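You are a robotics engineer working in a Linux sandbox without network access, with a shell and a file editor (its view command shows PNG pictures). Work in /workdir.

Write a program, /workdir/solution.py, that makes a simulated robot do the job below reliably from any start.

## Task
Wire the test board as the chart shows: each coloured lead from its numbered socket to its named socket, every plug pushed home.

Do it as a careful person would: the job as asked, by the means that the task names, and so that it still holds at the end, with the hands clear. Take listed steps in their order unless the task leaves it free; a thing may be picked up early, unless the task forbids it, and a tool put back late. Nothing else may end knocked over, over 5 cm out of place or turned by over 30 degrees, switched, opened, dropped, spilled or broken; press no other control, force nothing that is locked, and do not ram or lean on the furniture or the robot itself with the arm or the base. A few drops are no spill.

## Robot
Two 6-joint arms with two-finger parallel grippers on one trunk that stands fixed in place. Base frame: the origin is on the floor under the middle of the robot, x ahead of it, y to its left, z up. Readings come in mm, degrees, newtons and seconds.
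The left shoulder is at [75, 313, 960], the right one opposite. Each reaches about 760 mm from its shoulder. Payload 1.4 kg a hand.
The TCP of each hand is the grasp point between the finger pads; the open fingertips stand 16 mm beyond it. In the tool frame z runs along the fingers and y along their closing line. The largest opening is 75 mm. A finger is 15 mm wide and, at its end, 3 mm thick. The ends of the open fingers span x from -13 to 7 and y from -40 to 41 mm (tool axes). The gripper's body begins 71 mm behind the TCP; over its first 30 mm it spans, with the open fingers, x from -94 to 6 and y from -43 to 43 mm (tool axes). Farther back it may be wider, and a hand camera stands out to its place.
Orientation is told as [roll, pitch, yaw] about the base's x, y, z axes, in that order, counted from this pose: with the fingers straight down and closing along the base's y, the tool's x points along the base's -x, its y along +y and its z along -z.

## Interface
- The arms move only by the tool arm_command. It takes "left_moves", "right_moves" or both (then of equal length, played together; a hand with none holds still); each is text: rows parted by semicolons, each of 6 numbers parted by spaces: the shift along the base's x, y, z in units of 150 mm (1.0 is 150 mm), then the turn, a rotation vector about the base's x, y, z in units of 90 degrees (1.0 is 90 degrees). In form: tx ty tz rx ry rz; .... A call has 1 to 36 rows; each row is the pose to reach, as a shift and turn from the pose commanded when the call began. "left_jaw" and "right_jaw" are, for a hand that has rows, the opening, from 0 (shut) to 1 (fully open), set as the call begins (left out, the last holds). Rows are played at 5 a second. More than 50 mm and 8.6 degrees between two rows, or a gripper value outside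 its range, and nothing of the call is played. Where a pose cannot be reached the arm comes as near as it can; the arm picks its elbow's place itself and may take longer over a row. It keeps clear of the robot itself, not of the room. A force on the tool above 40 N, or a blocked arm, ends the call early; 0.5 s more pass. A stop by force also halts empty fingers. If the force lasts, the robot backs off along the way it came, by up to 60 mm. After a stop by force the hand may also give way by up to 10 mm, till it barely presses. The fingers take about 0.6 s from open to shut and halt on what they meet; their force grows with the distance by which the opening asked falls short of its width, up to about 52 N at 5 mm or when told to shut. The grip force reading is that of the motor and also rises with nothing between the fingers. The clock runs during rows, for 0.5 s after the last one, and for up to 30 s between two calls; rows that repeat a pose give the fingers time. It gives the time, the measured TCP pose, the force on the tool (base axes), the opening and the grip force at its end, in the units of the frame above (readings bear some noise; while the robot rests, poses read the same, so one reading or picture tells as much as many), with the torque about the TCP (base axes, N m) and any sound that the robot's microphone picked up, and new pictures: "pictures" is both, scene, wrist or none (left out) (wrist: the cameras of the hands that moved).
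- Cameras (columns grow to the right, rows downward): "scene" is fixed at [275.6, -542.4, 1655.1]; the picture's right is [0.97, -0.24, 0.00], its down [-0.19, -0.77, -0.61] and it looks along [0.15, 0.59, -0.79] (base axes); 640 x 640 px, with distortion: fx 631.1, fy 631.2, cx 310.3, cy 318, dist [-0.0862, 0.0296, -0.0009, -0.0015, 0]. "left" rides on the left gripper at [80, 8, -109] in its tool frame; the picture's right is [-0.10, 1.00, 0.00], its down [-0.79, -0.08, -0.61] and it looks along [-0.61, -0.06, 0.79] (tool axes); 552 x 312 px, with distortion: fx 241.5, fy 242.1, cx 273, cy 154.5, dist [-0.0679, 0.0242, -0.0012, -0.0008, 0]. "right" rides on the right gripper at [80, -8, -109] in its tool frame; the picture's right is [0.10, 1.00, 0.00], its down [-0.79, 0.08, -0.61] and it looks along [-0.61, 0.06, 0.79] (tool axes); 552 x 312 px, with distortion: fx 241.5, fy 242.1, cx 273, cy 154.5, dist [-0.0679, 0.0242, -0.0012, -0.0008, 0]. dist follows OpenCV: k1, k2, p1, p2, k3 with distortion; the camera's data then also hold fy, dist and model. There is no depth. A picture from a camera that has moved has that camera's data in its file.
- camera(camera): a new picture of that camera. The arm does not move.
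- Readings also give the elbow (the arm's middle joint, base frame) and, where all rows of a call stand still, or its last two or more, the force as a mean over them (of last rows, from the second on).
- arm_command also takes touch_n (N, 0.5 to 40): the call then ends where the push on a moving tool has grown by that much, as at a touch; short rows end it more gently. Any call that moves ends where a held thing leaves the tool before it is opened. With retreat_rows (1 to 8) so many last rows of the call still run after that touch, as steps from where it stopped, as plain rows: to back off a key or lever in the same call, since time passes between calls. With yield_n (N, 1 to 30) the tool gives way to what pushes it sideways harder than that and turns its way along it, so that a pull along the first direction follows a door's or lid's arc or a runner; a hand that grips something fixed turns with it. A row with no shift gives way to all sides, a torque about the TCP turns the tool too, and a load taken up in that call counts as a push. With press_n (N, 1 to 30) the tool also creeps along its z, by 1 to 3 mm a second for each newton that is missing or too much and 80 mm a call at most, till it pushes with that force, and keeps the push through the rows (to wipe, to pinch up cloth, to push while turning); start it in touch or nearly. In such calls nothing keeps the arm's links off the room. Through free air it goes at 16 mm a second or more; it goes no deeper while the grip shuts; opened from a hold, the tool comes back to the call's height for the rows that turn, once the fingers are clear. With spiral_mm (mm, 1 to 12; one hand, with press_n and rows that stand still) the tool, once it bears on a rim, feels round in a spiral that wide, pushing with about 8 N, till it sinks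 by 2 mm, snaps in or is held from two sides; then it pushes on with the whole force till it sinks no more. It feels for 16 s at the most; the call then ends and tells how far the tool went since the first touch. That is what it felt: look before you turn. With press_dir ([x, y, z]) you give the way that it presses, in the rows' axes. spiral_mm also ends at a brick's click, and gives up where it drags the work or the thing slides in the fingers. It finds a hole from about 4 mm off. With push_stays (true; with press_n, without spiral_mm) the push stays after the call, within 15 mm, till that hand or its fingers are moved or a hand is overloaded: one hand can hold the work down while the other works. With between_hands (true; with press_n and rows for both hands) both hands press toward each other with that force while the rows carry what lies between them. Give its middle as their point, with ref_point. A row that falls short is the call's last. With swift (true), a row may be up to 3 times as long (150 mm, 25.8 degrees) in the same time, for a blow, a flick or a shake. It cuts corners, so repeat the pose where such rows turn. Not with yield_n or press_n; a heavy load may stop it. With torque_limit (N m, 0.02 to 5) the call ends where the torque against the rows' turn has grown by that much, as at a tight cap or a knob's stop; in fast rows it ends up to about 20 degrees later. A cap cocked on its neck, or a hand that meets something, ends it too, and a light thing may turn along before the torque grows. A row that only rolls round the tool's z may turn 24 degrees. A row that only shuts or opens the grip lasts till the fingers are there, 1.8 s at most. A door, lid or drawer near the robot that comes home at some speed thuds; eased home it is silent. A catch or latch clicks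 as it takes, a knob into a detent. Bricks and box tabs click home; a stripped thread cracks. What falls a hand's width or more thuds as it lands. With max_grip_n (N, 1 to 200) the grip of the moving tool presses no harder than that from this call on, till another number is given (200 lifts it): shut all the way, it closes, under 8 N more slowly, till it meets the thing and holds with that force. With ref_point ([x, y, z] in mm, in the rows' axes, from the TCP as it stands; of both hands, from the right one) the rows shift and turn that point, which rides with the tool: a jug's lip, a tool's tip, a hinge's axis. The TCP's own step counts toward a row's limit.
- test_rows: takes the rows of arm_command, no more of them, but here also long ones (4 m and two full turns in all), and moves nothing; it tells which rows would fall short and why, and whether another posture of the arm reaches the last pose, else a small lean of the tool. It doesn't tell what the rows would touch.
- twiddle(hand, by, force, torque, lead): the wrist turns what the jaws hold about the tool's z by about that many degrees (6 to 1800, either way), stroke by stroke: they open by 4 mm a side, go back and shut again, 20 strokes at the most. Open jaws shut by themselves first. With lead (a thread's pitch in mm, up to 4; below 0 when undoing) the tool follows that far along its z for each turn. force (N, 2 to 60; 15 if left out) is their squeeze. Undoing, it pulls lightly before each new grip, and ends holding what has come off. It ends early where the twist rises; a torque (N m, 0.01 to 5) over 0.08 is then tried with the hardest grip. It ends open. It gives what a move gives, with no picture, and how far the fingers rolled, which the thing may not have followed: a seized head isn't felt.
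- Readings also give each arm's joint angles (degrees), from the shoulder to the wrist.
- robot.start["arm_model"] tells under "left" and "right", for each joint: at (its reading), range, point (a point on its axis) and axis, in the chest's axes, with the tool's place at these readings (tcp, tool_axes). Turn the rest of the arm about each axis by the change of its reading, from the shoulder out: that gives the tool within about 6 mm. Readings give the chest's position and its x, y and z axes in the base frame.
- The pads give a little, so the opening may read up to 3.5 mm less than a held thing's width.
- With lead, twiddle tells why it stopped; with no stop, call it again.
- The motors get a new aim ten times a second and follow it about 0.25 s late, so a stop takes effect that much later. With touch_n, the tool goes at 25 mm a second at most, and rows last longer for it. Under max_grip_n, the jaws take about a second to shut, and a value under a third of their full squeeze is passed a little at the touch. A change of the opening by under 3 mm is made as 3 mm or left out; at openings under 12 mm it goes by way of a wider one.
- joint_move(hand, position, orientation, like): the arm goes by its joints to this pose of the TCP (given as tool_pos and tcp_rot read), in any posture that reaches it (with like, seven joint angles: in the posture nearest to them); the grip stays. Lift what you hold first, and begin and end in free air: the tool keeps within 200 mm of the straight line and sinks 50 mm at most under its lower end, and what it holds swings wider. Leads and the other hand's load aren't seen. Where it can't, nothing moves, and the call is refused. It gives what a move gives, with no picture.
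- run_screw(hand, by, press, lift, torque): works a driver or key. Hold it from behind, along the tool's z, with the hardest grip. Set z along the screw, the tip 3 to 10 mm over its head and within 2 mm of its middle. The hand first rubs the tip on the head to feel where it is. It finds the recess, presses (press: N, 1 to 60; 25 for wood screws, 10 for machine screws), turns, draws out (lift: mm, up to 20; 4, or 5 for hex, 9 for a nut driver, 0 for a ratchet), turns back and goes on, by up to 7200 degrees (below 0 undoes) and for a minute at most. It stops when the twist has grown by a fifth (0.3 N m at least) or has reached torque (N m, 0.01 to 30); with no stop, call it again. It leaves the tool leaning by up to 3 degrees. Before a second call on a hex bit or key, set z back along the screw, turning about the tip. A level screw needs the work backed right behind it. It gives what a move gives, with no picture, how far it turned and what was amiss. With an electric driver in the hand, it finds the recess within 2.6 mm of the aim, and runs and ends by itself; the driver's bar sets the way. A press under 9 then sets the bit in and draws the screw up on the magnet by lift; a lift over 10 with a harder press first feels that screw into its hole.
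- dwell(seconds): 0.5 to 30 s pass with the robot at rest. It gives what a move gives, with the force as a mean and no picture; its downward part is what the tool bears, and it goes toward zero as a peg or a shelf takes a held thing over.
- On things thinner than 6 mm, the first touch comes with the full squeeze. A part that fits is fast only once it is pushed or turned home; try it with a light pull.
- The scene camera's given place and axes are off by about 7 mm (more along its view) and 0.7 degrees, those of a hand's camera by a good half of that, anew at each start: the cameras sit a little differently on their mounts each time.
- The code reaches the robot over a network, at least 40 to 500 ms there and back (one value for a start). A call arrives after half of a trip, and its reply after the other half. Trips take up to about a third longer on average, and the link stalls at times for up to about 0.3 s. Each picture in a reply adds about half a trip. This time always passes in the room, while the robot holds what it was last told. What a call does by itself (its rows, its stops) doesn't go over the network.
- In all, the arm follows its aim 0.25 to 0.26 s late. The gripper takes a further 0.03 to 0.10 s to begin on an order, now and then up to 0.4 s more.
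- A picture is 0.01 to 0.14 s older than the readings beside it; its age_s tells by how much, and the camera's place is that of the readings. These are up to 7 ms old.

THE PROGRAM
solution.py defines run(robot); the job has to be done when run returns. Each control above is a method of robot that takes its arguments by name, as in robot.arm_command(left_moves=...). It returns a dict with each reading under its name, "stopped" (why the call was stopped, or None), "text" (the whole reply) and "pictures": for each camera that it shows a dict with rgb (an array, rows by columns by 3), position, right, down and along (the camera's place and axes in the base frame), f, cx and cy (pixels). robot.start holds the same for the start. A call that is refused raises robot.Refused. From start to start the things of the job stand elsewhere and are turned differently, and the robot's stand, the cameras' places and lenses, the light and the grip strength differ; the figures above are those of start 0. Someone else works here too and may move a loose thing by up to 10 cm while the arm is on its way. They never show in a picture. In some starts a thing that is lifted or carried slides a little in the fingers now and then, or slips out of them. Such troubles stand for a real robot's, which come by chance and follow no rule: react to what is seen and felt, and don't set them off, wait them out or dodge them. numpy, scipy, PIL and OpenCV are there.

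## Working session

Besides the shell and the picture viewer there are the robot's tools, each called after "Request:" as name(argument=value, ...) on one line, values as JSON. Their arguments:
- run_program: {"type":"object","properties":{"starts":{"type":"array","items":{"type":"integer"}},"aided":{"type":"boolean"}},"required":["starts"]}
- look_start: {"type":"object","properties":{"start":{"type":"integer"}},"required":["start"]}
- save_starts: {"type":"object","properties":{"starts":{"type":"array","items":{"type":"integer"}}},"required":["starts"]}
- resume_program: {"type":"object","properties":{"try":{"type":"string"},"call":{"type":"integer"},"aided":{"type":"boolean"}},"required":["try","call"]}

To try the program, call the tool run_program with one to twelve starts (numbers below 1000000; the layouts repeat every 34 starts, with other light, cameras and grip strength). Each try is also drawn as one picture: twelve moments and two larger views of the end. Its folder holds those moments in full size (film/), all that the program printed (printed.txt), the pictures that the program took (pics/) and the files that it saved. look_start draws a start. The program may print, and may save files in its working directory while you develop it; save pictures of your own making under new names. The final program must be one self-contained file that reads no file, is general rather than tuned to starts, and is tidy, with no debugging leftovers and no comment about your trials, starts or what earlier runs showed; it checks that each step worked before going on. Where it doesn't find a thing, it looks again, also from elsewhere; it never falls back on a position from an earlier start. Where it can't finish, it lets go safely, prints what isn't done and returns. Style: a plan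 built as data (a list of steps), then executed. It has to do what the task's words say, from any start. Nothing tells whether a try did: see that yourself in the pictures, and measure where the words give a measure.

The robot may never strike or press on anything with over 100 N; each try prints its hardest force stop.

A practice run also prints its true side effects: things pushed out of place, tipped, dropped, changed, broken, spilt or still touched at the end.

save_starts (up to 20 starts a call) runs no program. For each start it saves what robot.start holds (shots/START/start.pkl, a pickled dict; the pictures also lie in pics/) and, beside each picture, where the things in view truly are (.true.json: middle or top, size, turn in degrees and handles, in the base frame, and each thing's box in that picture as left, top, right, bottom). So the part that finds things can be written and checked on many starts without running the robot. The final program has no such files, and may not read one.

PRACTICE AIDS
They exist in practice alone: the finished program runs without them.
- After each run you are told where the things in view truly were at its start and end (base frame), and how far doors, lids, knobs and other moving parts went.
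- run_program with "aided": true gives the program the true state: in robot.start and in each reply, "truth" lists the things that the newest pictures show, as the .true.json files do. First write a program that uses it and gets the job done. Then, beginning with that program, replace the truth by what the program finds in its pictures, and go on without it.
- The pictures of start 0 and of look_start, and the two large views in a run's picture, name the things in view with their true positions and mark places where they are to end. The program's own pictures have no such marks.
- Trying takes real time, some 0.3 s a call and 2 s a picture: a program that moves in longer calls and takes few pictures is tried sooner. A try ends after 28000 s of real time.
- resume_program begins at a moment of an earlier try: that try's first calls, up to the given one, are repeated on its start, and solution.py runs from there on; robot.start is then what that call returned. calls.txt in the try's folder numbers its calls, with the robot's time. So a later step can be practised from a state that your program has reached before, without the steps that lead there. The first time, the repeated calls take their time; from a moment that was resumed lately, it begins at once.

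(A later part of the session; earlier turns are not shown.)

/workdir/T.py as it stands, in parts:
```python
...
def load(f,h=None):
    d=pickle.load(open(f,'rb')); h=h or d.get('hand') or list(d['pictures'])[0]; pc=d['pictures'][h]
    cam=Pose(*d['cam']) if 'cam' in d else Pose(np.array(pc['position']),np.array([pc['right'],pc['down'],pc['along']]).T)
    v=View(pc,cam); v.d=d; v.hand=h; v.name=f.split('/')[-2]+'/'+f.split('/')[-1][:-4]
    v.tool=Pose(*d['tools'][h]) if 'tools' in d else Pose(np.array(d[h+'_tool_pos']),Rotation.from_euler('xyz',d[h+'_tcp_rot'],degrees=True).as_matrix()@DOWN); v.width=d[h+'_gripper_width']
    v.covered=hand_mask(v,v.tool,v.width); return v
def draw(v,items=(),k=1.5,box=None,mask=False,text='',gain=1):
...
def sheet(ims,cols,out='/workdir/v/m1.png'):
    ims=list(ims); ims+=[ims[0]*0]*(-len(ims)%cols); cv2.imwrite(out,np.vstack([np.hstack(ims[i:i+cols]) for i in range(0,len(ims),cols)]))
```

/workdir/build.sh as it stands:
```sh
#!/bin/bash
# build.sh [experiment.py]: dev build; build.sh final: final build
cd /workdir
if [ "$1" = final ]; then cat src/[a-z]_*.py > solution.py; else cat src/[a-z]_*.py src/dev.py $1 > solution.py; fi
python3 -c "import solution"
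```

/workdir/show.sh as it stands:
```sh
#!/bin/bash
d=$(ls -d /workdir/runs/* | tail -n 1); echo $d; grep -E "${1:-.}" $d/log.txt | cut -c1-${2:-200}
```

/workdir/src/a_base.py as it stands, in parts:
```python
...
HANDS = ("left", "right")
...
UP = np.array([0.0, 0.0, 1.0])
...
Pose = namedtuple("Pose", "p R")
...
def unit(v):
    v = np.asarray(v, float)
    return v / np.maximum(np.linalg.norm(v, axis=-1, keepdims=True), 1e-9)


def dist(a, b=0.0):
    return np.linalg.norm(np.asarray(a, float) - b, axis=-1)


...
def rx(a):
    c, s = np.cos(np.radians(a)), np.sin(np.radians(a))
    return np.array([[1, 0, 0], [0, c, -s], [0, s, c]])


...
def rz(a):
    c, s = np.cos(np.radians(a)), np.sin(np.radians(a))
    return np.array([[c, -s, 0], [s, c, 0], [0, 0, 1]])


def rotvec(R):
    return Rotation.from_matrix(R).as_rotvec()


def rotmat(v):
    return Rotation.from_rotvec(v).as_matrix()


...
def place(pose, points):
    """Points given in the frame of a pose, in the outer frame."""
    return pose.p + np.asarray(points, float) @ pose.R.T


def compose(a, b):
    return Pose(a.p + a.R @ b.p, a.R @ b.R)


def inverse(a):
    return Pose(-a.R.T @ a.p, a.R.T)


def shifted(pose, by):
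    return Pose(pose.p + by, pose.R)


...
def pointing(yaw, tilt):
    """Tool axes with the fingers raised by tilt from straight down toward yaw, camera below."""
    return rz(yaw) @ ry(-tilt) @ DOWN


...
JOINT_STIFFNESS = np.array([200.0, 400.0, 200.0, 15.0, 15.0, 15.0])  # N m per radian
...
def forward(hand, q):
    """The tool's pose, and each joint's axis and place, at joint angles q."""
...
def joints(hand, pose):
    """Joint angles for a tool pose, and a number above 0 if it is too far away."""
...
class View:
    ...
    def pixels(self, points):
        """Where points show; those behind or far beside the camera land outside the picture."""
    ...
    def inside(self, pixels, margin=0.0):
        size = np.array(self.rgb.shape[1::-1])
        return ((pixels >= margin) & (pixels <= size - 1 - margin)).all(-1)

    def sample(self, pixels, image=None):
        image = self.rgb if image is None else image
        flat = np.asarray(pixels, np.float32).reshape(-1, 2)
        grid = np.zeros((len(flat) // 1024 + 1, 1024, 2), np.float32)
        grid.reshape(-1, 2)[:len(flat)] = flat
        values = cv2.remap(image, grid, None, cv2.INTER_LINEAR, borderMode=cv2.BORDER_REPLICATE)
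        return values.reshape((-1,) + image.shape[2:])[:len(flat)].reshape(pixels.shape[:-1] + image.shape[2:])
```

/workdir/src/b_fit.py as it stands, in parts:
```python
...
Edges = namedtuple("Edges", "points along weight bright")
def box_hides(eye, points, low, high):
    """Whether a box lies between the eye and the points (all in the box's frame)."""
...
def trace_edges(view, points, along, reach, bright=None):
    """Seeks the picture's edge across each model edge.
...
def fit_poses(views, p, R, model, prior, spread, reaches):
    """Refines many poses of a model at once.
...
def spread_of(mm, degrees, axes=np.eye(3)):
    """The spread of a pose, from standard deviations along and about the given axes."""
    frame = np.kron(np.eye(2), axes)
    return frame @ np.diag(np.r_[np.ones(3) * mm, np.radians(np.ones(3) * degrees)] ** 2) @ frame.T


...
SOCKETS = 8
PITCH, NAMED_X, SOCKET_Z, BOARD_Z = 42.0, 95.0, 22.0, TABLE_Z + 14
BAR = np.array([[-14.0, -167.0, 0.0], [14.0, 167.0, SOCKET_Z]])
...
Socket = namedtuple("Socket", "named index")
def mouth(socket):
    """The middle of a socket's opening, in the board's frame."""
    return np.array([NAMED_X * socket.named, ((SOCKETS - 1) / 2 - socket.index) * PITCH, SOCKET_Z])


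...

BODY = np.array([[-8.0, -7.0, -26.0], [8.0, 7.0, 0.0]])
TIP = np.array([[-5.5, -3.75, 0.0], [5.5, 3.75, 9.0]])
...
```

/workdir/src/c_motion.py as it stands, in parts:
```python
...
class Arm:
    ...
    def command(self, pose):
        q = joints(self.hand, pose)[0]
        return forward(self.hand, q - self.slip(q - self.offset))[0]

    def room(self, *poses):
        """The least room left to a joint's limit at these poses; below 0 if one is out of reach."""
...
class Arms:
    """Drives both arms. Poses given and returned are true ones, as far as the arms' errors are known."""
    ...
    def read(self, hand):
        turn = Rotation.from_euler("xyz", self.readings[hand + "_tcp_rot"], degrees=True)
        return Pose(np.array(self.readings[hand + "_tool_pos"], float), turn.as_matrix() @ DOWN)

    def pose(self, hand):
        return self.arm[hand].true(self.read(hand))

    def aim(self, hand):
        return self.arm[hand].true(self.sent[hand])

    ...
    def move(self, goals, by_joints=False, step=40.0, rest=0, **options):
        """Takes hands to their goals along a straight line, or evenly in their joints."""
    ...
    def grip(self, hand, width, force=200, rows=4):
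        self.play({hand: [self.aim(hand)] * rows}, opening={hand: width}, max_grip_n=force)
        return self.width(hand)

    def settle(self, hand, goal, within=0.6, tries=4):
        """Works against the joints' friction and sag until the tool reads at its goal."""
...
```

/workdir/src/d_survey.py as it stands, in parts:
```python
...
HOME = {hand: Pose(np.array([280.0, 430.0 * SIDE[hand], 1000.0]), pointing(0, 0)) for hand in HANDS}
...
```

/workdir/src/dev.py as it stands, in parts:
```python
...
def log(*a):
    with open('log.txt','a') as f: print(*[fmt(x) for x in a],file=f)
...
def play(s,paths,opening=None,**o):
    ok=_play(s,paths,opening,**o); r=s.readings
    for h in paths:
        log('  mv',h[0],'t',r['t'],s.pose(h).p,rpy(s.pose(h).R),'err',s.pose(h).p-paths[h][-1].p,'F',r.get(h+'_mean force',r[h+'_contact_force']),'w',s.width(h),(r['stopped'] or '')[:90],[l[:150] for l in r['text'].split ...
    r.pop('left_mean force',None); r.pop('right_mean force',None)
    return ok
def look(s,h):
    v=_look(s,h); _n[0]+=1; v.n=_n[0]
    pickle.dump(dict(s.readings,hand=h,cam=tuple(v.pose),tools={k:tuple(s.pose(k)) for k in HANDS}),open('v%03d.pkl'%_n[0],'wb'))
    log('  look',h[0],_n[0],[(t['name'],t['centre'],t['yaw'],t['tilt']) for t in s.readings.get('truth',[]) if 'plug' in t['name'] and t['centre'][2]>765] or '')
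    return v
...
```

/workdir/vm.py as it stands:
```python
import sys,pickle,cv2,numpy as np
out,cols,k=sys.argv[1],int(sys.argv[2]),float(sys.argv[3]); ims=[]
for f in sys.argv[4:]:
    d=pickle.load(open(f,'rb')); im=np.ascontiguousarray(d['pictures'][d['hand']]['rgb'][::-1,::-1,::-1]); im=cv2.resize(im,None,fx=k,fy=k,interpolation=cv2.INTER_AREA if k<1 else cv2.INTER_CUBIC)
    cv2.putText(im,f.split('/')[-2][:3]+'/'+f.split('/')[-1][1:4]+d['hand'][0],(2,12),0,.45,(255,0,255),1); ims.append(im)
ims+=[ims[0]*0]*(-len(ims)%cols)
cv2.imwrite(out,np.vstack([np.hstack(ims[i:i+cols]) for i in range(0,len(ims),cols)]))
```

View /workdir/v/m1.png

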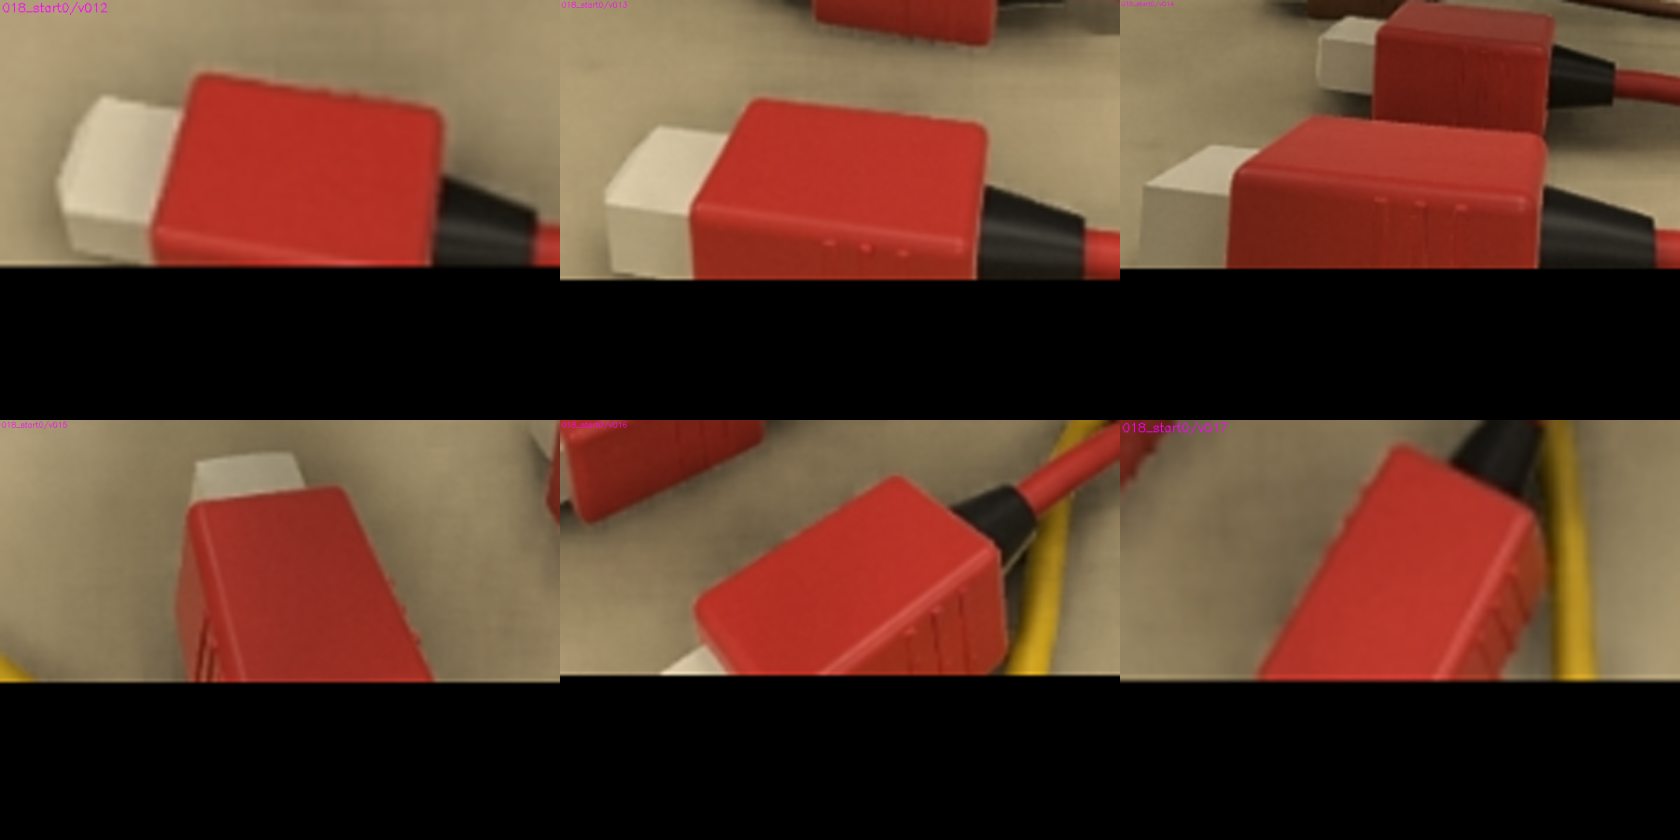

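```bash
cd /workdir; cat > t.py <<'E'
exec(open('T.py').read())
def make(pr):
    L,rad,tx,ty,ts,tl,cx,cy,bl,r0,r1=pr
    rows=[]
    def edge(a,b,f,s,n,r=0):
        a,b=np.array(a,float),np.array(b,float); f,s=unit(f),unit(s)
        for t in (np.arange(n)+.8)/(n+.6): rows.append(np.r_[a+t*(b-a)-r*(f+s),unit(b-a),f,s,r])
    for sx,sy in itertools.product((1,-1),repeat=2):
        edge((8*sx,7*sy,-L),(8*sx,7*sy,0),(sx,0,0),(0,sy,0),6,rad)
        edge((tx*sx,ty*sy,0),(tx*sx,ty*sy,ts),(sx,0,0),(0,sy,0),3)
        edge((tx*sx,ty*sy,ts),((tx-cx)*sx,(ty-cy)*sy,tl),(sx*(tl-ts),0,cx),(0,sy*(tl-ts),cy),1)
    for ax,sg in itertools.product((0,1),(1,-1)):
        out,ac=sg*np.eye(3)[ax],np.eye(3)[1-ax]; sl=out*(tl-ts)+UP*(cx,cy)[ax]
        for half,z,f,s,r in (((8,7),-L,out,-UP,rad),((8,7),0,out,UP,rad),((tx,ty),0,out,out,0),((tx,ty),ts,out,sl,0),((tx-cx,ty-cy),tl,sl,UP,0)):
            m,sp=out*half[ax]+UP*z,ac*half[1-ax]; edge(m-sp,m+sp,f,s,4 if half[0]>6 else 3,r)
    rows=np.array(rows); P,A,F,S,Rr=rows[:,:3],rows[:,3:6],rows[:,6:9],rows[:,9:12],rows[:,12:]
    def model(eye):
        way=unit(eye[:,None]-P); fc=np.stack([(way*F).sum(-1),(way*S).sum(-1)]); front,back=fc.max(0),fc.min(0)
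        w=np.clip(front/.1,0,1)*np.where((back<0)|(F==S).all(1),1,.4)
        n=unit(np.cross(way,A)); n=n*np.sign((n*(F+S)).sum(-1,keepdims=True)); n=np.where((back<0)[...,None],n,unit(F+S))
        pts=P+Rr*n
        side=unit(np.cross(eye,UP))[:,None]; t=np.array([.25,.55,.85]*2)[:,None]; sg=np.repeat([1,-1],3)[:,None]
        sl=side*sg*(r1-r0)-UP*bl; boot=side*sg*r0-UP*L+t*sl
        to=unit(eye*[1,1,0])[:,None]; end=to*1.0*r1*np.ones((2,1))-UP*(L+bl)
        pts=np.concatenate([pts,boot,end],1); al=np.concatenate([np.broadcast_to(A,(len(eye),)+A.shape),unit(sl),side*np.ones((2,1))],1)
        w=np.c_[w,np.ones((len(eye),8))]
        for lo,hi in (((-7.3,-6.3,-L+.7),(7.3,6.3,-.7)),((-tx+.3,-ty+.3,0),(tx-.3,ty-.3,ts-.3))): w=w*~box_hides(eye[:,None],pts,np.array(lo),np.array(hi))
        return Edges(pts,al,w,None)
    return model
pr=np.array([24,1,5.5,3.75,7.5,10,1.5,.8,9,4.2,2.7]); m=make(pr)
inst=[]
for k in range(12,18):
    v=load(f'runs/018_start0/v{k:03d}.pkl')
    for c,yaw,tl in (((450,-218,749),-4,2),((492,-220,747),-6,0),((535,-195,747),10,0)):
        R0=rz(yaw)@rx(-90-tl); g=Pose(np.array(c)+[-2.3,2.6,0]+R0@[0,0,11.5],R0)
        if not v.inside(v.pixels(g.p),5) or v.sample(v.pixels(g.p[None]),v.covered)[0] or dist(g.p,v.pose.p)>175: continue
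        st=g.p+np.array(list(itertools.product((-4,0,4),repeat=3)))
        p,R,su=fit_poses([v],st,np.tile(R0,(27,1,1)),m,g,spread_of(4,2),(10,8,6,4,3,2,2)); i=su.argmax()
        if su[i]>12: inst.append([v,Pose(p[i],R[i]),g]); print(k,c,int(su[i]),p[i]-g.p,int(dist(g.p,v.pose.p)))
for it in range(6):
    m=make(pr); data=[]
    for v,P,g in inst:
        eye=(P.R.T@(v.pose.p-P.p))[None]; e=m(eye); pts=place(P,e.points[0])
        o,s,_,sl=trace_edges(v,pts,e.along[0]@P.R.T,3); w=e.weight[0]*s**2/(s**2+100)*(v.sample(v.pixels(pts),v.covered)==0)
        data.append((eye,pts,o,sl,np.sqrt(w)))
    def res(x):
        mm=make(x[:11]); r=[(x[:11]-pr)*.3]
        for (v,P,g),(eye,pts,o,sl,w),y in zip(inst,data,x[11:].reshape(-1,6)):
            Q=Pose(P.p+y[:3],rotmat(y[3:])@P.R); r+=[w*(((place(Q,mm(eye).points[0])-pts)*sl).sum(-1)-o),(Q.p-g.p)/4*.4,np.degrees(rotvec(Q.R@g.R.T))/1.5*.4]
        return np.concatenate(r)
    x=least_squares(res,np.r_[pr,np.zeros(6*len(inst))],loss='cauchy',f_scale=.5,max_nfev=6).x; pr=x[:11]
    for I,y in zip(inst,x[11:].reshape(-1,6)): I[1]=Pose(I[1].p+y[:3],rotmat(y[3:])@I[1].R)
    print(np.round(pr,2).tolist())
ims=[]; m=make(pr)
for v,P,g in inst[:12]:
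    u=v.pixels(place(P,[0,0,-11])).astype(int); w=int(6500/dist(P.p,v.pose.p))
    ims.append(cv2.resize(draw(v,[(m,P)],k=200/w,box=(u[0]-w,u[1]-w*3//4,u[0]+w,u[1]+w*3//4)),(400,300)))
    print(P.p-g.p)
sheet(ims,4)
E
python3 t.py
```

```text
12 (450, -218, 749) 36 [ 0.3 -2.  -2.3] 141
12 (492, -220, 747) 82 [ 0.3 -1.1 -2.4] 160
13 (450, -218, 749) 26 [-1.1 -0.7 -2.6] 89
13 (492, -220, 747) 66 [-0.7  0.2 -2.3] 120
13 (535, -195, 747) 59 [-0.4  1.2 -2.6] 159
14 (492, -220, 747) 58 [-1.8  0.5 -2. ] 107
14 (535, -195, 747) 75 [-1.8  1.2 -2.4] 150
15 (492, -220, 747) 52 [ 1.8  1.  -2.9] 107
15 (535, -195, 747) 52 [ 1.6  1.2 -2.1] 146
16 (492, -220, 747) 69 [-0.8 -0.6 -2.5] 113
16 (535, -195, 747) 76 [-0.7  0.3 -2.8] 143
17 (492, -220, 747) 76 [-0.8 -0.3 -3.4] 154
17 (535, -195, 747) 71 [ 0.1  0.7 -4.5] 173
[24.13, 1.17, 5.24, 3.76, 8.48, 9.93, 1.65, 0.79, 8.97, 4.49, 2.88]
[24.15, 1.2, 5.22, 3.74, 8.52, 9.93, 1.69, 0.82, 8.97, 4.49, 2.87]
[24.16, 1.26, 5.2, 3.75, 8.57, 9.93, 1.76, 0.85, 8.97, 4.51, 2.87]
[24.16, 1.26, 5.2, 3.75, 8.57, 9.93, 1.76, 0.85, 8.97, 4.51, 2.87]
[24.66, 0.76, 5.34, 3.84, 9.03, 10.44, 2.83, 1.34, 9.23, 4.66, 2.94]
[24.68, 0.77, 5.35, 3.81, 9.09, 10.53, 3.51, 1.41, 9.24, 4.65, 2.92]
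[ 1.4 -1.4 -6.3]
[ 2.  -0.5 -5.5]
[ 0.5 -0.1 -4.2]
[ 1.2  0.8 -3.8]
[ 3.1  2.5 -4.5]
[ 0.   1.1 -2.8]
[ 2.9  2.6 -3.8]
[ 2.9  2.2 -4.3]
[ 4.4  3.8 -4.2]
[ 1.4 -1.3 -4.6]
[ 2.9  0.3 -5. ]
[ 0.8 -0.9 -7. ]
```

View /workdir/v/m1.png

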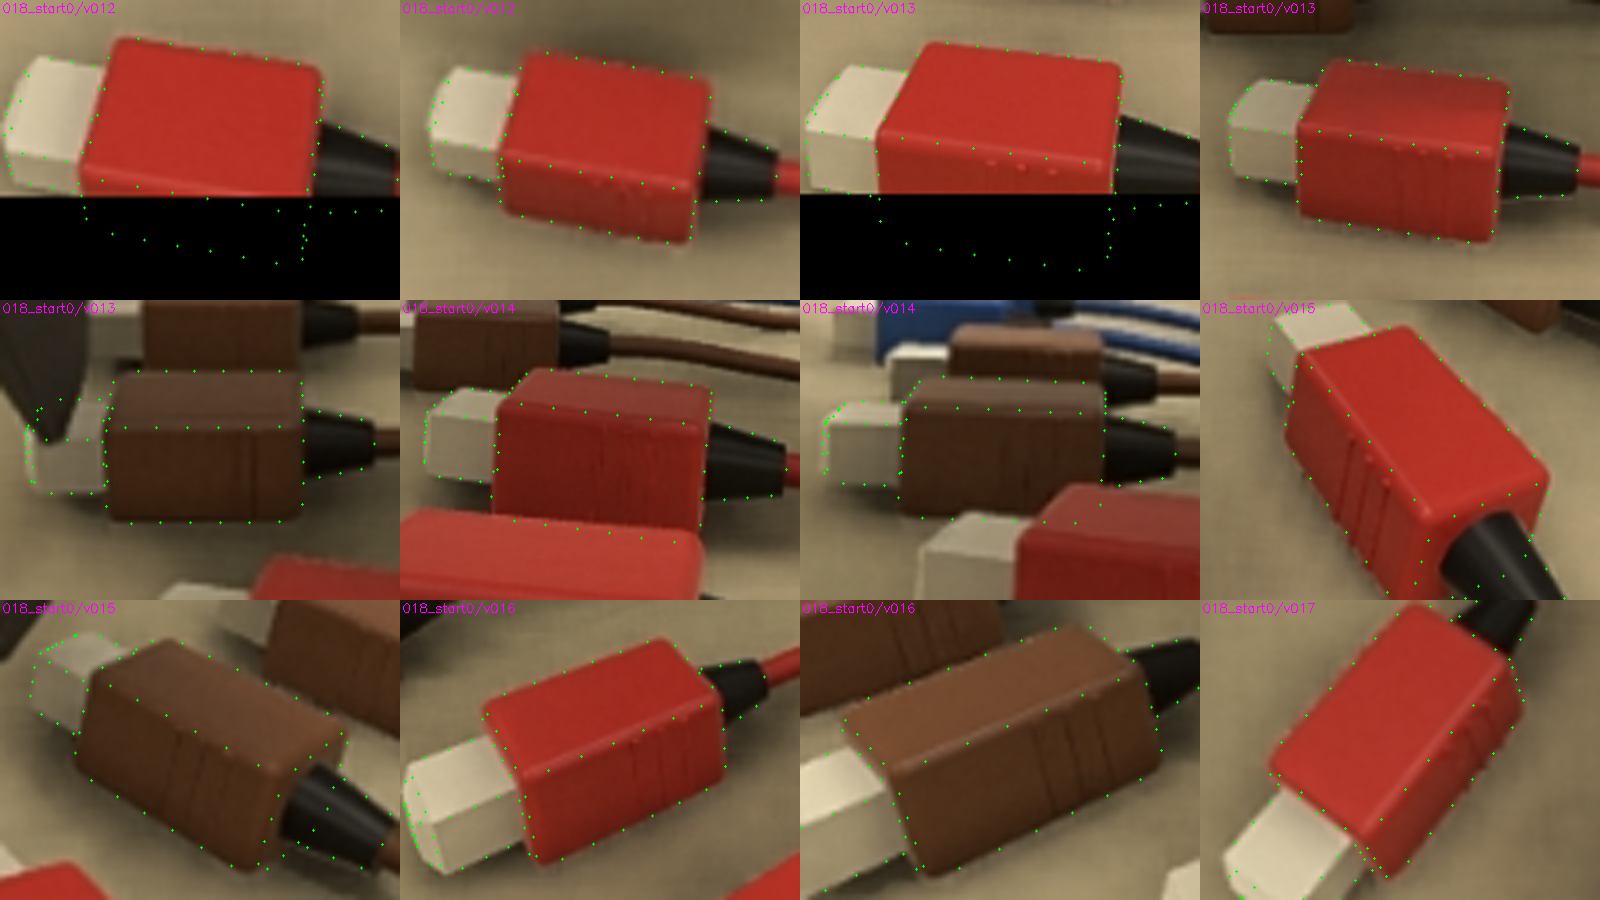

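```bash
cd /workdir; python3 - <<'E'
p='src/b_fit.py'; s=open(p).read()
a=s.index('BODY = np.array')
s=s[:a]+'''BODY = np.array([[-8.0, -7.0, -24.0], [8.0, 7.0, 0.0]])
TIP = np.array([[-5.25, -3.75, 0.0], [5.25, 3.75, 8.5]])
TIP_END = np.array([3.6, 2.9, 10.0])
ROUNDING, BOOT_END, BOOT_RADII = 1.2, -33.0, (4.5, 2.9)


def plug_edges():
    """Rows of point, direction, the normals of the two faces that meet there, and the rounding."""
    rows = []

    def edge(a, b, first, second, count, radius=0.0):
        first, second = unit(first), unit(second)
        for t in (np.arange(count) + 0.8) / (count + 0.6):
            rows.append(np.r_[a + t * (b - a) - radius * (first + second), unit(b - a), first, second, radius])

    for sx, sy in itertools.product((1, -1), repeat=2):
        for (low, high), count, radius in ((BODY, 6, ROUNDING), (TIP, 3, 0.0)):
            corner = high * [sx, sy, 0]
            edge(corner + UP * low[2], corner + UP * high[2], (sx, 0, 0), (0, sy, 0), count, radius)
    for axis, sign in itertools.product((0, 1), (1, -1)):
        out, across = sign * np.eye(3)[axis], np.eye(3)[1 - axis]
        for half, z, first, second, radius in ((BODY[1], BODY[0, 2], out, -UP, ROUNDING), (BODY[1], 0, out, UP, ROUNDING),
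                                               (TIP[1], 0, out, out, 0.0), (TIP[1], TIP[1, 2], out, out + UP, 0.0),
                                               (TIP_END, TIP_END[2], out + UP, UP, 0.0)):
            middle, span = out * half[axis] + UP * z, across * half[1 - axis]
            edge(middle - span, middle + span, first, second, 4 if radius else 3, radius)
    return np.split(np.array(rows), [3, 6, 9, 12], axis=1)


PLUG_EDGES = plug_edges()


def plug_model(eye):
    points, along, first, second, radius = PLUG_EDGES
    way = unit(eye[:, None] - points)
    facing = np.stack([(way * first).sum(-1), (way * second).sum(-1)])
    front, outline = facing.max(0), facing.min(0) < 0
    weight = np.clip(front / 0.1, 0, 1) * np.where(outline | (first == second).all(1), 1.0, 0.4)
    grazing = unit(np.cross(way, along))
    grazing *= np.sign((grazing * (first + second)).sum(-1, keepdims=True))
    points = points + radius * np.where(outline[..., None], grazing, unit(first + second))
    sideways, toward = unit(np.cross(eye, UP))[:, None], unit(eye * [1, 1, 0])[:, None]
    t, sign = np.array([0.25, 0.55, 0.85] * 2)[:, None], np.repeat([1, -1], 3)[:, None]
    slant = sideways * sign * (BOOT_RADII[1] - BOOT_RADII[0]) + UP * (BOOT_END - BODY[0, 2])
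    boot = sideways * sign * BOOT_RADII[0] + UP * BODY[0, 2] + t * slant
    points = np.concatenate([points, boot, toward * BOOT_RADII[1] + UP * BOOT_END], 1)
    along = np.concatenate([np.broadcast_to(along, way.shape), unit(slant), sideways], 1)
    weight = np.c_[weight, np.ones((len(eye), len(t))), np.full(len(eye), 2.0)]
    for (low, high), margin in ((BODY, 0.7), (TIP, 0.3)):
        weight = weight * ~box_hides(eye[:, None], points, low + margin, high - margin)
    return Edges(points, along, weight, None)
'''
s=s.replace("TABLE_Z + 14","TABLE_Z + 15")
open(p,'w').write(s)
E
tail -n 4 runs/018_start0/calls.txt
cat >> src/dev.py <<'E'
def restore(robot,f):
    b,arm,sent=pickle.load(open('/workdir/runs/'+f,'rb')); a=Arms(robot)
    for h in HANDS:
        vars(a.arm[h]).update(arm[h]); a.arm[h].mount=Pose(*arm[h]['mount']); a.arm[h].seen_mount=Pose(*arm[h]['seen_mount']); a.sent[h]=Pose(*sent[h])
    return a,Pose(*b)
def store(a,b,f='state.pkl'):
    pickle.dump((tuple(b),{h:vars(a.arm[h])|{k:tuple(getattr(a.arm[h],k)) for k in ('mount','seen_mount')} for h in HANDS},{h:tuple(a.sent[h]) for h in HANDS}),open(f,'wb'))
E
cat > exp.py <<'E'
def inhand(a,h,v,beta,G=np.array([-3,0,11.]),up=17):
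    T=a.pose(h); z=np.array([np.sin(np.radians(beta)),0,np.cos(np.radians(beta))]); g=compose(T,Pose(G+up*z,np.c_[[0,1,0],np.cross(z,[0,1,0]),z]))
    S=np.array(list(itertools.product((-4,0,4),(0,),(-4,0,4))))@T.R.T
    st=np.tile(g.p+S,(3,1)); Rs=np.repeat([rotmat(T.R[:,1]*np.radians(k))@g.R for k in (-12,0,12)],9,0)
    p,R,su=fit_poses([v],st,Rs,plug_model,g,spread_of([6,.7,6],[1,20,1],T.R),(6,4,3,2,2,1.5,1.5,1.5))
    i=su.argmax(); P=Pose(p[i],R[i]); L=compose(inverse(T),P); be=np.degrees(np.arctan2(L.R[0,2],L.R[2,2]))
    log('inhand',su[i],L.p,'beta',be,'tilt',np.degrees(np.arccos(-P.R[2,2])),'centre',place(P,[0,0,-11.5]))
    return P,L,be
def run(robot):
    a,b=restore(robot,'018_start0/state.pkl'); h='left'
    a.sent['right']=a.arm['right'].command(HOME['right'])
    y=mouth(Socket(False,3))[1]
    R=b.R@pointing(0,35); G=np.array([-3,0,11.])
    def at(x,z): return Pose(place(b,[x,y,z])-R@G,R)
    v=a.look(h); P,L,be=inhand(a,h,v,90)
    W=Pose(place(b,[60,y-110,110]),pointing(80,45)); log('room',a.arm['right'].room(W),W.p)
    a.move({'right':W},by_joints=True,rest=2); a.look('right')
    a.move({h:at(48,23)},step=20,rest=2); a.settle(h,at(48,23),1); v=a.look(h); inhand(a,h,v,be)
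    bias=a.aim(h).p-a.pose(h).p; Rb=a.aim(h).R
    def arc(al,over): al=np.radians(al); return Pose(at(14+max(3.75*np.cos(al)+27*np.sin(al),7*np.cos(al)+17*np.sin(al))-over,6.5+27*np.cos(al)).p+bias,Rb)
    for rows in ([(55,0),(55,3),(55,7.5),(50,7.5),(45,7.5),(40,7.5),(35,7.5)],[(30,7.5),(25,7.5),(20,7.5)],[(15,7.5),(10,7.5),(5,7.5),(0,7.5)],[(0,9),(0,10.5)],[(0,12),(0,13.5)],[(0,15),(0,16.5)],[(0,18),(0,19.5)]):
        a.play({h:[arc(*r) for r in rows+rows[-1:]*3]}); v=a.look(h); P,L,be=inhand(a,h,v,be-5)
        t=[t for t in a.readings['truth'] if t['name']=='orange plug' and t['centre'][2]>765]
        if t and t[0]['tilt']<3: break
    a.look('right')
    a.grip(h,0,200,6)
    a.move({h:at(26,34.5)},step=10); a.move({h:at(26,75)},step=20,rest=2); inhand(a,h,a.look(h),be); a.look('right')
    y=mouth(Socket(True,1))[1]
    a.move({h:at(95,70)},step=20,rest=2); a.move({h:at(95,56)},step=10,rest=2); a.settle(h,at(95,56),1); inhand(a,h,a.look(h),be); a.look('right')
    store(a,b)
E
./build.sh exp.py
```

```text
61 135.1 s arm_command
62 135.6 s camera
63 140.4 s arm_command
64 140.9 s camera
```

Request:
resume_program(try="018_start0", call=62, aided=true)

```text
start 0: the program ran to its end; ended at 188 s after 34 calls; force stops 0; side effects: tb orange lead b is still touched; tb orange lead is still touched; picture: runs/019_start0/film.png
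truly, at the start (base frame, mm): red lead middle [463.0, -318.0, 744.0]; red plug middle [450.0, -218.0, 749.0], turned -4.0 degrees; red plug middle [492.0, -220.0, 747.0], turned -6.0 degrees; green lead middle [576.0, 424.0, 745.0]; green plug middle [532.0, 328.0, 747.0], turned 164.0 degrees; green plug middle [572.0, 329.0, 747.0], turned 162.0 degrees; blue lead middle [646.0, -258.0, 743.0]; blue plug middle [618.0, -162.0, 747.0], turned 4.0 degrees; blue plug middle [660.0, -159.0, 747.0], turned 5.0 degrees; orange lead middle [344.0, 314.0, 743.0]; orange plug middle [349.0, 213.0, 747.0], turned -165.0 degrees; orange plug middle [389.0, 224.0, 747.0], turned -165.0 degrees; purple lead middle [598.0, 425.0, 744.0]; purple plug middle [642.0, 331.0, 747.0], turned -147.0 degrees; purple plug middle [671.0, 360.0, 747.0], turned -147.0 degrees; brown lead middle [572.0, -289.0, 743.0]
truly, at the end (base frame, mm): red lead middle [463.0, -318.0, 744.0]; red plug middle [450.0, -218.0, 749.0], turned -4.0 degrees; red plug middle [492.0, -220.0, 747.0], turned -6.0 degrees; green lead middle [576.0, 424.0, 745.0]; green plug middle [532.0, 328.0, 747.0], turned 164.0 degrees; green plug middle [572.0, 329.0, 747.0], turned 162.0 degrees; blue lead middle [646.0, -258.0, 743.0]; blue plug middle [618.0, -162.0, 747.0], turned 4.0 degrees; blue plug middle [660.0, -159.0, 747.0], turned 5.0 degrees; orange lead middle [551.0, 229.0, 789.0]; orange plug middle [409.0, 235.0, 754.0], turned 74.0 degrees; orange plug middle [577.0, 164.0, 805.0], turned 90.0 degrees; purple lead middle [598.0, 425.0, 744.0]; purple plug middle [642.0, 331.0, 747.0], turned -147.0 degrees; purple plug middle [671.0, 360.0, 747.0], turned -147.0 degrees; brown lead middle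 [572.0, -289.0, 743.0]
```

```bash
cd /workdir; ./show.sh . 150
```

```text
/workdir/runs/019_start0
  look l 1 [('orange plug', [523.0, 81.0, 860.0], 91.0, 55)]
inhand 70.98 [14.5, -0.5, 10.7] beta 88.84 tilt 53.77 centre [519.5, 83.6, 859.9]
room 51.19 [536.4, -26.2, 864.0]
  mv r t 141.1 [532.3, -26.9, 860.8] [0.2, -44.8, 79.5] err [-4.1, -0.7, -3.2] F [-4.48, -0.95, 0.61] w 75.0  
  look r 2 [('orange plug', [523.0, 81.0, 861.0], 91.0, 55)]
  mv l t 144.2 [512.5, 83.6, 784.4] [0.3, -35.0, 0.5] err [-2.3, 0.0, 0.1] F [0.03, -0.05, 2.26] w 15.8  
  mv l t 145.7 [515.2, 83.6, 784.8] [0.2, -35.2, 0.6] err [-1.6, -0.1, 0.6] F [-4.04, 2.28, 1.4] w 15.8  
  look l 3 [('orange plug', [523.0, 81.0, 775.0], 91.0, 55)]
inhand 51.97 [15.1, -0.4, 9.8] beta 89.39 tilt 54.18 centre [517.9, 83.3, 774.8]
  mv l t 149.5 [501.3, 82.3, 791.9] [-0.4, -36.6, 0.6] err [7.9, -1.2, 2.6] F [5.59, -1.49, -2.58] w 15.8  
  look l 4 [('orange plug', [511.0, 81.0, 781.0], 90.0, 46)]
inhand 56.3 [15.0, -0.3, 11.6] beta 82.46 tilt 45.84 centre [504.4, 82.1, 781.6]
  mv l t 152.5 [496.3, 81.9, 795.7] [-0.5, -36.7, 0.5] err [8.7, -1.6, 3.2] F [5.57, -2.24, -1.47] w 15.8  
  look l 5 [('orange plug', [508.0, 81.0, 784.0], 90.0, 33)]
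inhand 55.5 [14.9, -0.2, 13.5] beta 73.61 tilt 36.89 centre [499.3, 81.7, 785.2]
  mv l t 155.7 [490.7, 81.7, 797.4] [-0.4, -37.0, 0.8] err [8.9, -1.7, 3.2] F [5.28, -1.26, -0.93] w 15.8  
  look l 6 [('orange plug', [504.0, 81.0, 786.0], 90.0, 21)]
inhand 53.12 [12.1, -0.1, 17.9] beta 61.4 tilt 24.36 centre [496.6, 81.6, 786.2]
  mv l t 158.6 [487.9, 82.3, 797.6] [-0.5, -37.0, 0.9] err [9.1, -1.1, 3.5] F [5.84, -2.22, -1.55] w 15.8  
  look l 7 [('orange plug', [503.0, 81.0, 786.0], 90.0, 15)]
inhand 45.79 [7.9, -0.2, 22.6] beta 52.12 tilt 15.07 centre [498.3, 82.1, 785.9]
  mv l t 161.4 [485.1, 81.7, 798.3] [-0.4, -37.3, 0.8] err [9.3, -1.7, 4.2] F [6.21, -2.07, -0.64] w 15.8  
  look l 8 [('orange plug', [501.0, 81.0, 787.0], 90.0, 10)]
inhand 45.35 [7.1, -0.2, 23.3] beta 50.16 tilt 12.91 centre [496.1, 81.5, 786.7]
  mv l t 164.3 [482.6, 81.7, 799.0] [-0.5, -37.2, 0.9] err [9.8, -1.7, 4.8] F [5.88, -1.75, -1.75] w 15.8  
  look l 9 [('orange plug', [499.0, 81.0, 787.0], 90.0, 5)]
inhand 41.81 [5.4, -0.1, 24.8] beta 46.09 tilt 8.93 centre [495.1, 81.5, 787.3]
  mv l t 167.0 [479.1, 81.6, 799.0] [-0.3, -37.4, 0.8] err [9.3, -1.7, 4.9] F [6.35, -2.36, -1.41] w 15.8  
  look l 10 [('orange plug', [497.0, 81.0, 788.0], 90.0, 1)]
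inhand 38.26 [3.1, -0.1, 26.3] beta 36.47 tilt 0.92 centre [492.4, 81.6, 787.7]
  look r 11 [('orange plug', [497.0, 81.0, 788.0], 90.0, 1)]
  mv l t 170.7 [479.2, 81.7, 799.3] [-0.5, -37.3, 0.9] err [9.5, -1.7, 5.2] F [4.28, -1.47, -2.24] w 15.0  
  mv l t 172.3 [491.9, 82.8, 798.2] [-0.1, -35.1, 1.0] err [-0.9, -0.6, 2.4] F [-4.1, 1.0, 0.5] w 15.0  
  mv l t 174.2 [490.6, 83.1, 833.1] [0.2, -34.7, 0.7] err [-2.2, -0.3, -3.2] F [0.52, -0.3, -2.74] w 15.0  
  look l 12 [('orange plug', [507.0, 80.0, 821.0], 90.0, 2)]
inhand 43.46 [3.7, -0.2, 25.6] beta 36.82 tilt 2.11 centre [502.5, 83.2, 821.5]
  look r 13 [('orange plug', [507.0, 80.0, 821.0], 90.0, 2)]
  mv l t 178.3 [562.1, 167.4, 833.0] [-0.2, -35.4, 0.8] err [1.0, -0.6, 1.7] F [-5.35, 1.97, 0.25] w 15.0  
  mv l t 180.1 [561.6, 168.7, 819.5] [-0.1, -35.1, 0.8] err [0.5, 0.7, 2.2] F [-0.13, -0.27, 1.39] w 15.0  
  mv l t 181.7 [560.3, 168.8, 817.0] [-0.0, -35.0, 0.7] err [-0.4, 1.4, 1.7] F [0.48, 0.08, 1.64] w 15.0  
  mv l t 183.3 [561.4, 167.7, 816.2] [-0.1, -35.0, 0.6] err [-0.0, 1.1, 0.7] F [-5.26, 1.93, 0.31] w 15.0  
  mv l t 184.9 [561.1, 167.1, 816.7] [-0.1, -35.1, 0.5] err [-0.0, 0.2, 0.3] F [1.3, -0.57, 0.32] w 15.0  
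  mv l t 186.4 [560.1, 168.3, 815.9] [-0.0, -34.9, 0.6] err [-1.1, 0.6, -1.0] F [2.98, -1.24, -0.82] w 15.0  
  look l 14 [('orange plug', [577.0, 164.0, 805.0], 90.0, 2)]
inhand 50.23 [4.8, -0.1, 24.3] beta 41.2 tilt 6.34 centre [571.3, 168.2, 804.7]
  look r 15 [('orange plug', [577.0, 164.0, 805.0], 90.0, 2)]
```

```bash
cd /workdir; python3 vm.py v/m1.png 2 1.4 runs/019_start0/v0{10,11,14,15}.pkl
```

```text
(no output)
```

View /workdir/v/m1.png

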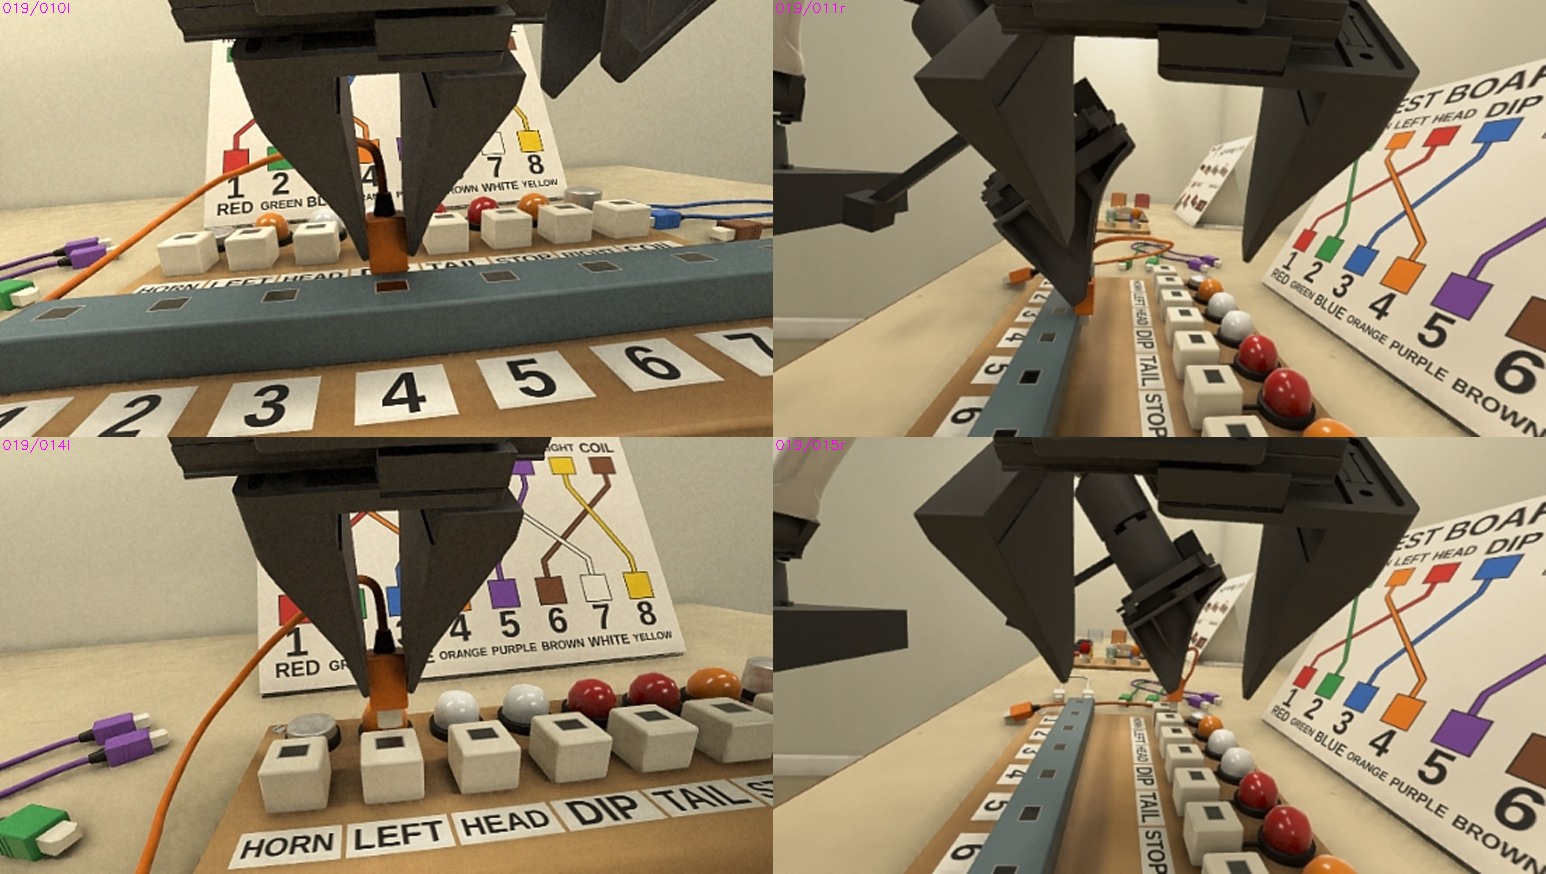

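```bash
cd /workdir; python3 - <<'E'
s=open('exp.py').read(); a=s.index('def run')
open('exp.py','w').write(s[:a]+'''
def give(hand,pose,force):
    q=joints(hand,pose)[0]; T,axes,places=forward(hand,q)
    torque=(axes*np.cross(place(T,[-6,0,12])-places,force)).sum(1)/1000
    return forward(hand,q+np.degrees(torque/JOINT_STIFFNESS))[0]
def run(robot):
    a,b=restore(robot,'019_start0/state.pkl'); h='left'
    P=shifted(a.pose(h),[-4,.5,-2]); a.settle(h,P,.5); v=a.look(h)
    A=a.aim(h)
    for dz in (3,6,9,12):
        a.move({h:shifted(A,-dz*UP)},step=5,rest=3); v=a.look(h)
    a.look('right')
    A=shifted(A,-12*UP)
    for F in (4,8,12,16,20,25,30):
        a.move({h:give(h,A,-F*UP)},step=10,rest=4); v=a.look(h)
        t=[t for t in a.readings['truth'] if t['name']=='orange plug' and t['centre'][2]>765]
        if t and t[0]['centre'][2]<789: break
    a.look('right')
    a.move({h:A},step=10,rest=3); a.look(h)
    a.grip(h,28); a.look(h)
    a.move({h:shifted(A,-50*A.R[:,2])},step=20,rest=3); a.look(h); a.look('right')
    store(a,b)
''')
E
./build.sh exp.py; tail -n 1 runs/019_start0/calls.txt
```

```text
96 187.7 s camera
```

Request:
resume_program(try="019_start0", call=96, aided=true)

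```text
start 0: the program ran to its end; ended at 230 s after 31 calls; force stops 0; side effects: none; picture: runs/020_start0/film.png
truly, at the start (base frame, mm): red lead middle [463.0, -318.0, 744.0]; red plug middle [450.0, -218.0, 749.0], turned -4.0 degrees; red plug middle [492.0, -220.0, 747.0], turned -6.0 degrees; green lead middle [576.0, 424.0, 745.0]; green plug middle [532.0, 328.0, 747.0], turned 164.0 degrees; green plug middle [572.0, 329.0, 747.0], turned 162.0 degrees; blue lead middle [646.0, -258.0, 743.0]; blue plug middle [618.0, -162.0, 747.0], turned 4.0 degrees; blue plug middle [660.0, -159.0, 747.0], turned 5.0 degrees; orange lead middle [344.0, 314.0, 743.0]; orange plug middle [349.0, 213.0, 747.0], turned -165.0 degrees; orange plug middle [389.0, 224.0, 747.0], turned -165.0 degrees; purple lead middle [598.0, 425.0, 744.0]; purple plug middle [642.0, 331.0, 747.0], turned -147.0 degrees; purple plug middle [671.0, 360.0, 747.0], turned -147.0 degrees; brown lead middle [572.0, -289.0, 743.0]
truly, at the end (base frame, mm): red lead middle [463.0, -318.0, 744.0]; red plug middle [450.0, -218.0, 749.0], turned -4.0 degrees; red plug middle [492.0, -220.0, 747.0], turned -6.0 degrees; green lead middle [576.0, 424.0, 745.0]; green plug middle [532.0, 328.0, 747.0], turned 164.0 degrees; green plug middle [572.0, 329.0, 747.0], turned 162.0 degrees; blue lead middle [646.0, -258.0, 743.0]; blue plug middle [618.0, -162.0, 747.0], turned 4.0 degrees; blue plug middle [660.0, -159.0, 747.0], turned 5.0 degrees; orange lead middle [545.0, 238.0, 789.0]; orange plug middle [408.0, 234.0, 754.0], turned 79.0 degrees; orange plug middle [574.0, 165.0, 790.0], turned 90.0 degrees; purple lead middle [598.0, 425.0, 744.0]; purple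 plug middle [642.0, 331.0, 747.0], turned -147.0 degrees; purple plug middle [671.0, 360.0, 747.0], turned -147.0 degrees; brown lead middle [572.0, -289.0, 743.0]
```

```bash
cd /workdir; ./show.sh . 190
```

```text
/workdir/runs/020_start0
  mv l t 189.5 [556.2, 168.8, 813.4] [0.2, -34.5, 0.4] err [-1.4, 0.7, -1.7] F [5.04, -2.0, -1.41] w 15.0  
  mv l t 191.1 [556.2, 168.8, 813.4] [0.2, -34.5, 0.4] err [-1.4, 0.9, -2.2] F [3.85, -1.85, -1.35] w 15.0  
  mv l t 192.8 [556.2, 168.6, 813.8] [0.1, -34.9, 0.2] err [-1.5, 0.9, -2.2] F [3.13, -0.99, -1.16] w 15.0  
  look l 1 [('orange plug', [573.0, 165.0, 803.0], 90.0, 2)]
  mv l t 195.3 [556.6, 168.5, 813.0] [-0.0, -35.1, 0.3] err [-1.0, 0.8, -0.0] F [1.63, -0.51, 0.61] w 15.0  
  look l 2 [('orange plug', [574.0, 165.0, 802.0], 90.0, 2)]
  mv l t 197.8 [556.4, 168.9, 811.6] [-0.1, -35.2, 0.4] err [-1.2, 1.2, 1.6] F [0.28, -0.24, 1.28] w 15.0  
  look l 3 [('orange plug', [574.0, 165.0, 801.0], 90.0, 2)]
  mv l t 200.3 [556.4, 169.2, 808.6] [-0.0, -35.1, 0.4] err [-1.2, 1.5, 1.6] F [-2.41, 0.64, 1.0] w 15.0  
  look l 4 [('orange plug', [574.0, 165.0, 798.0], 90.0, 2)]
  mv l t 202.8 [557.0, 168.6, 805.8] [-0.1, -35.2, 0.3] err [-0.6, 0.8, 1.8] F [-1.43, -0.02, 3.98] w 15.0  
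  look l 5 [('orange plug', [575.0, 165.0, 796.0], 90.0, 2)]
  look r 6 [('orange plug', [575.0, 165.0, 796.0], 90.0, 2)]
  mv l t 206.3 [556.6, 169.0, 804.1] [-0.1, -35.2, 0.2] err [8.5, -0.9, 7.5] F [-5.23, 1.65, 7.51] w 15.0  
  look l 7 [('orange plug', [575.0, 165.0, 796.0], 90.0, 1)]
  mv l t 209.3 [555.5, 168.0, 801.2] [-0.1, -35.3, 0.1] err [17.2, -4.0, 11.6] F [-1.48, 1.01, 6.69] w 15.0  
  look l 8 [('orange plug', [574.0, 165.0, 793.0], 90.0, 1)]
  mv l t 212.2 [554.3, 169.2, 800.2] [-0.1, -35.1, 0.1] err [25.8, -4.9, 17.2] F [1.93, -0.52, 7.84] w 15.0  
  look l 9 [('orange plug', [574.0, 165.0, 793.0], 90.0, 1)]
  mv l t 215.1 [552.8, 168.3, 798.1] [-0.1, -34.9, -0.0] err [34.3, -8.1, 21.3] F [0.48, 0.14, 11.2] w 15.0  
  look l 10 [('orange plug', [574.0, 165.0, 792.0], 90.0, 1)]
  mv l t 217.9 [551.9, 168.0, 794.6] [-0.0, -34.8, -0.1] err [43.6, -10.6, 23.5] F [3.26, -0.08, 9.84] w 15.0  ['heard: snap']
  look l 11 [('orange plug', [574.0, 165.0, 788.0], 90.0, 1)]
  look r 12 [('orange plug', [574.0, 165.0, 788.0], 90.0, 1)]
  mv l t 222.4 [556.7, 168.2, 801.5] [-0.2, -35.7, 0.4] err [-0.9, 0.4, -2.5] F [4.66, -1.27, -5.37] w 15.0  
  look l 13 [('orange plug', [574.0, 165.0, 790.0], 90.0, 1)]
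  mv l t 225.9 [556.9, 167.6, 802.2] [-0.1, -35.4, 0.3] err [-0.6, -0.2, -1.8] F [-1.38, 0.26, -1.17] w 27.9  
  look l 14 [('orange plug', [574.0, 165.0, 790.0], 90.0, 2)]
  mv l t 228.8 [527.8, 166.4, 843.8] [-0.1, -35.5, -0.2] err [-0.8, -1.3, -1.0] F [4.73, -1.19, -1.14] w 28.1  
  look l 15 [('orange plug', [574.0, 165.0, 790.0], 90.0, 2)]
  look r 16 [('orange plug', [574.0, 165.0, 790.0], 90.0, 2)]
```

```bash
cd /workdir
cat > t.py <<'E'
exec(open('T.py').read())
ims=[]
for k in (3,5,8,11,13,14,15,16):
    v=load(f'runs/020_start0/v{k:03d}.pkl'); u=v.pixels(np.array([570.,168,785])).astype(int); w=40 if k<16 else 25
    ims.append(cv2.resize(draw(v,[],k=190/w,box=(u[0]-w,u[1]-w,u[0]+w,u[1]+w)),(380,380)))
sheet(ims,4)
E
python3 t.py
```

```text
(no output)
```

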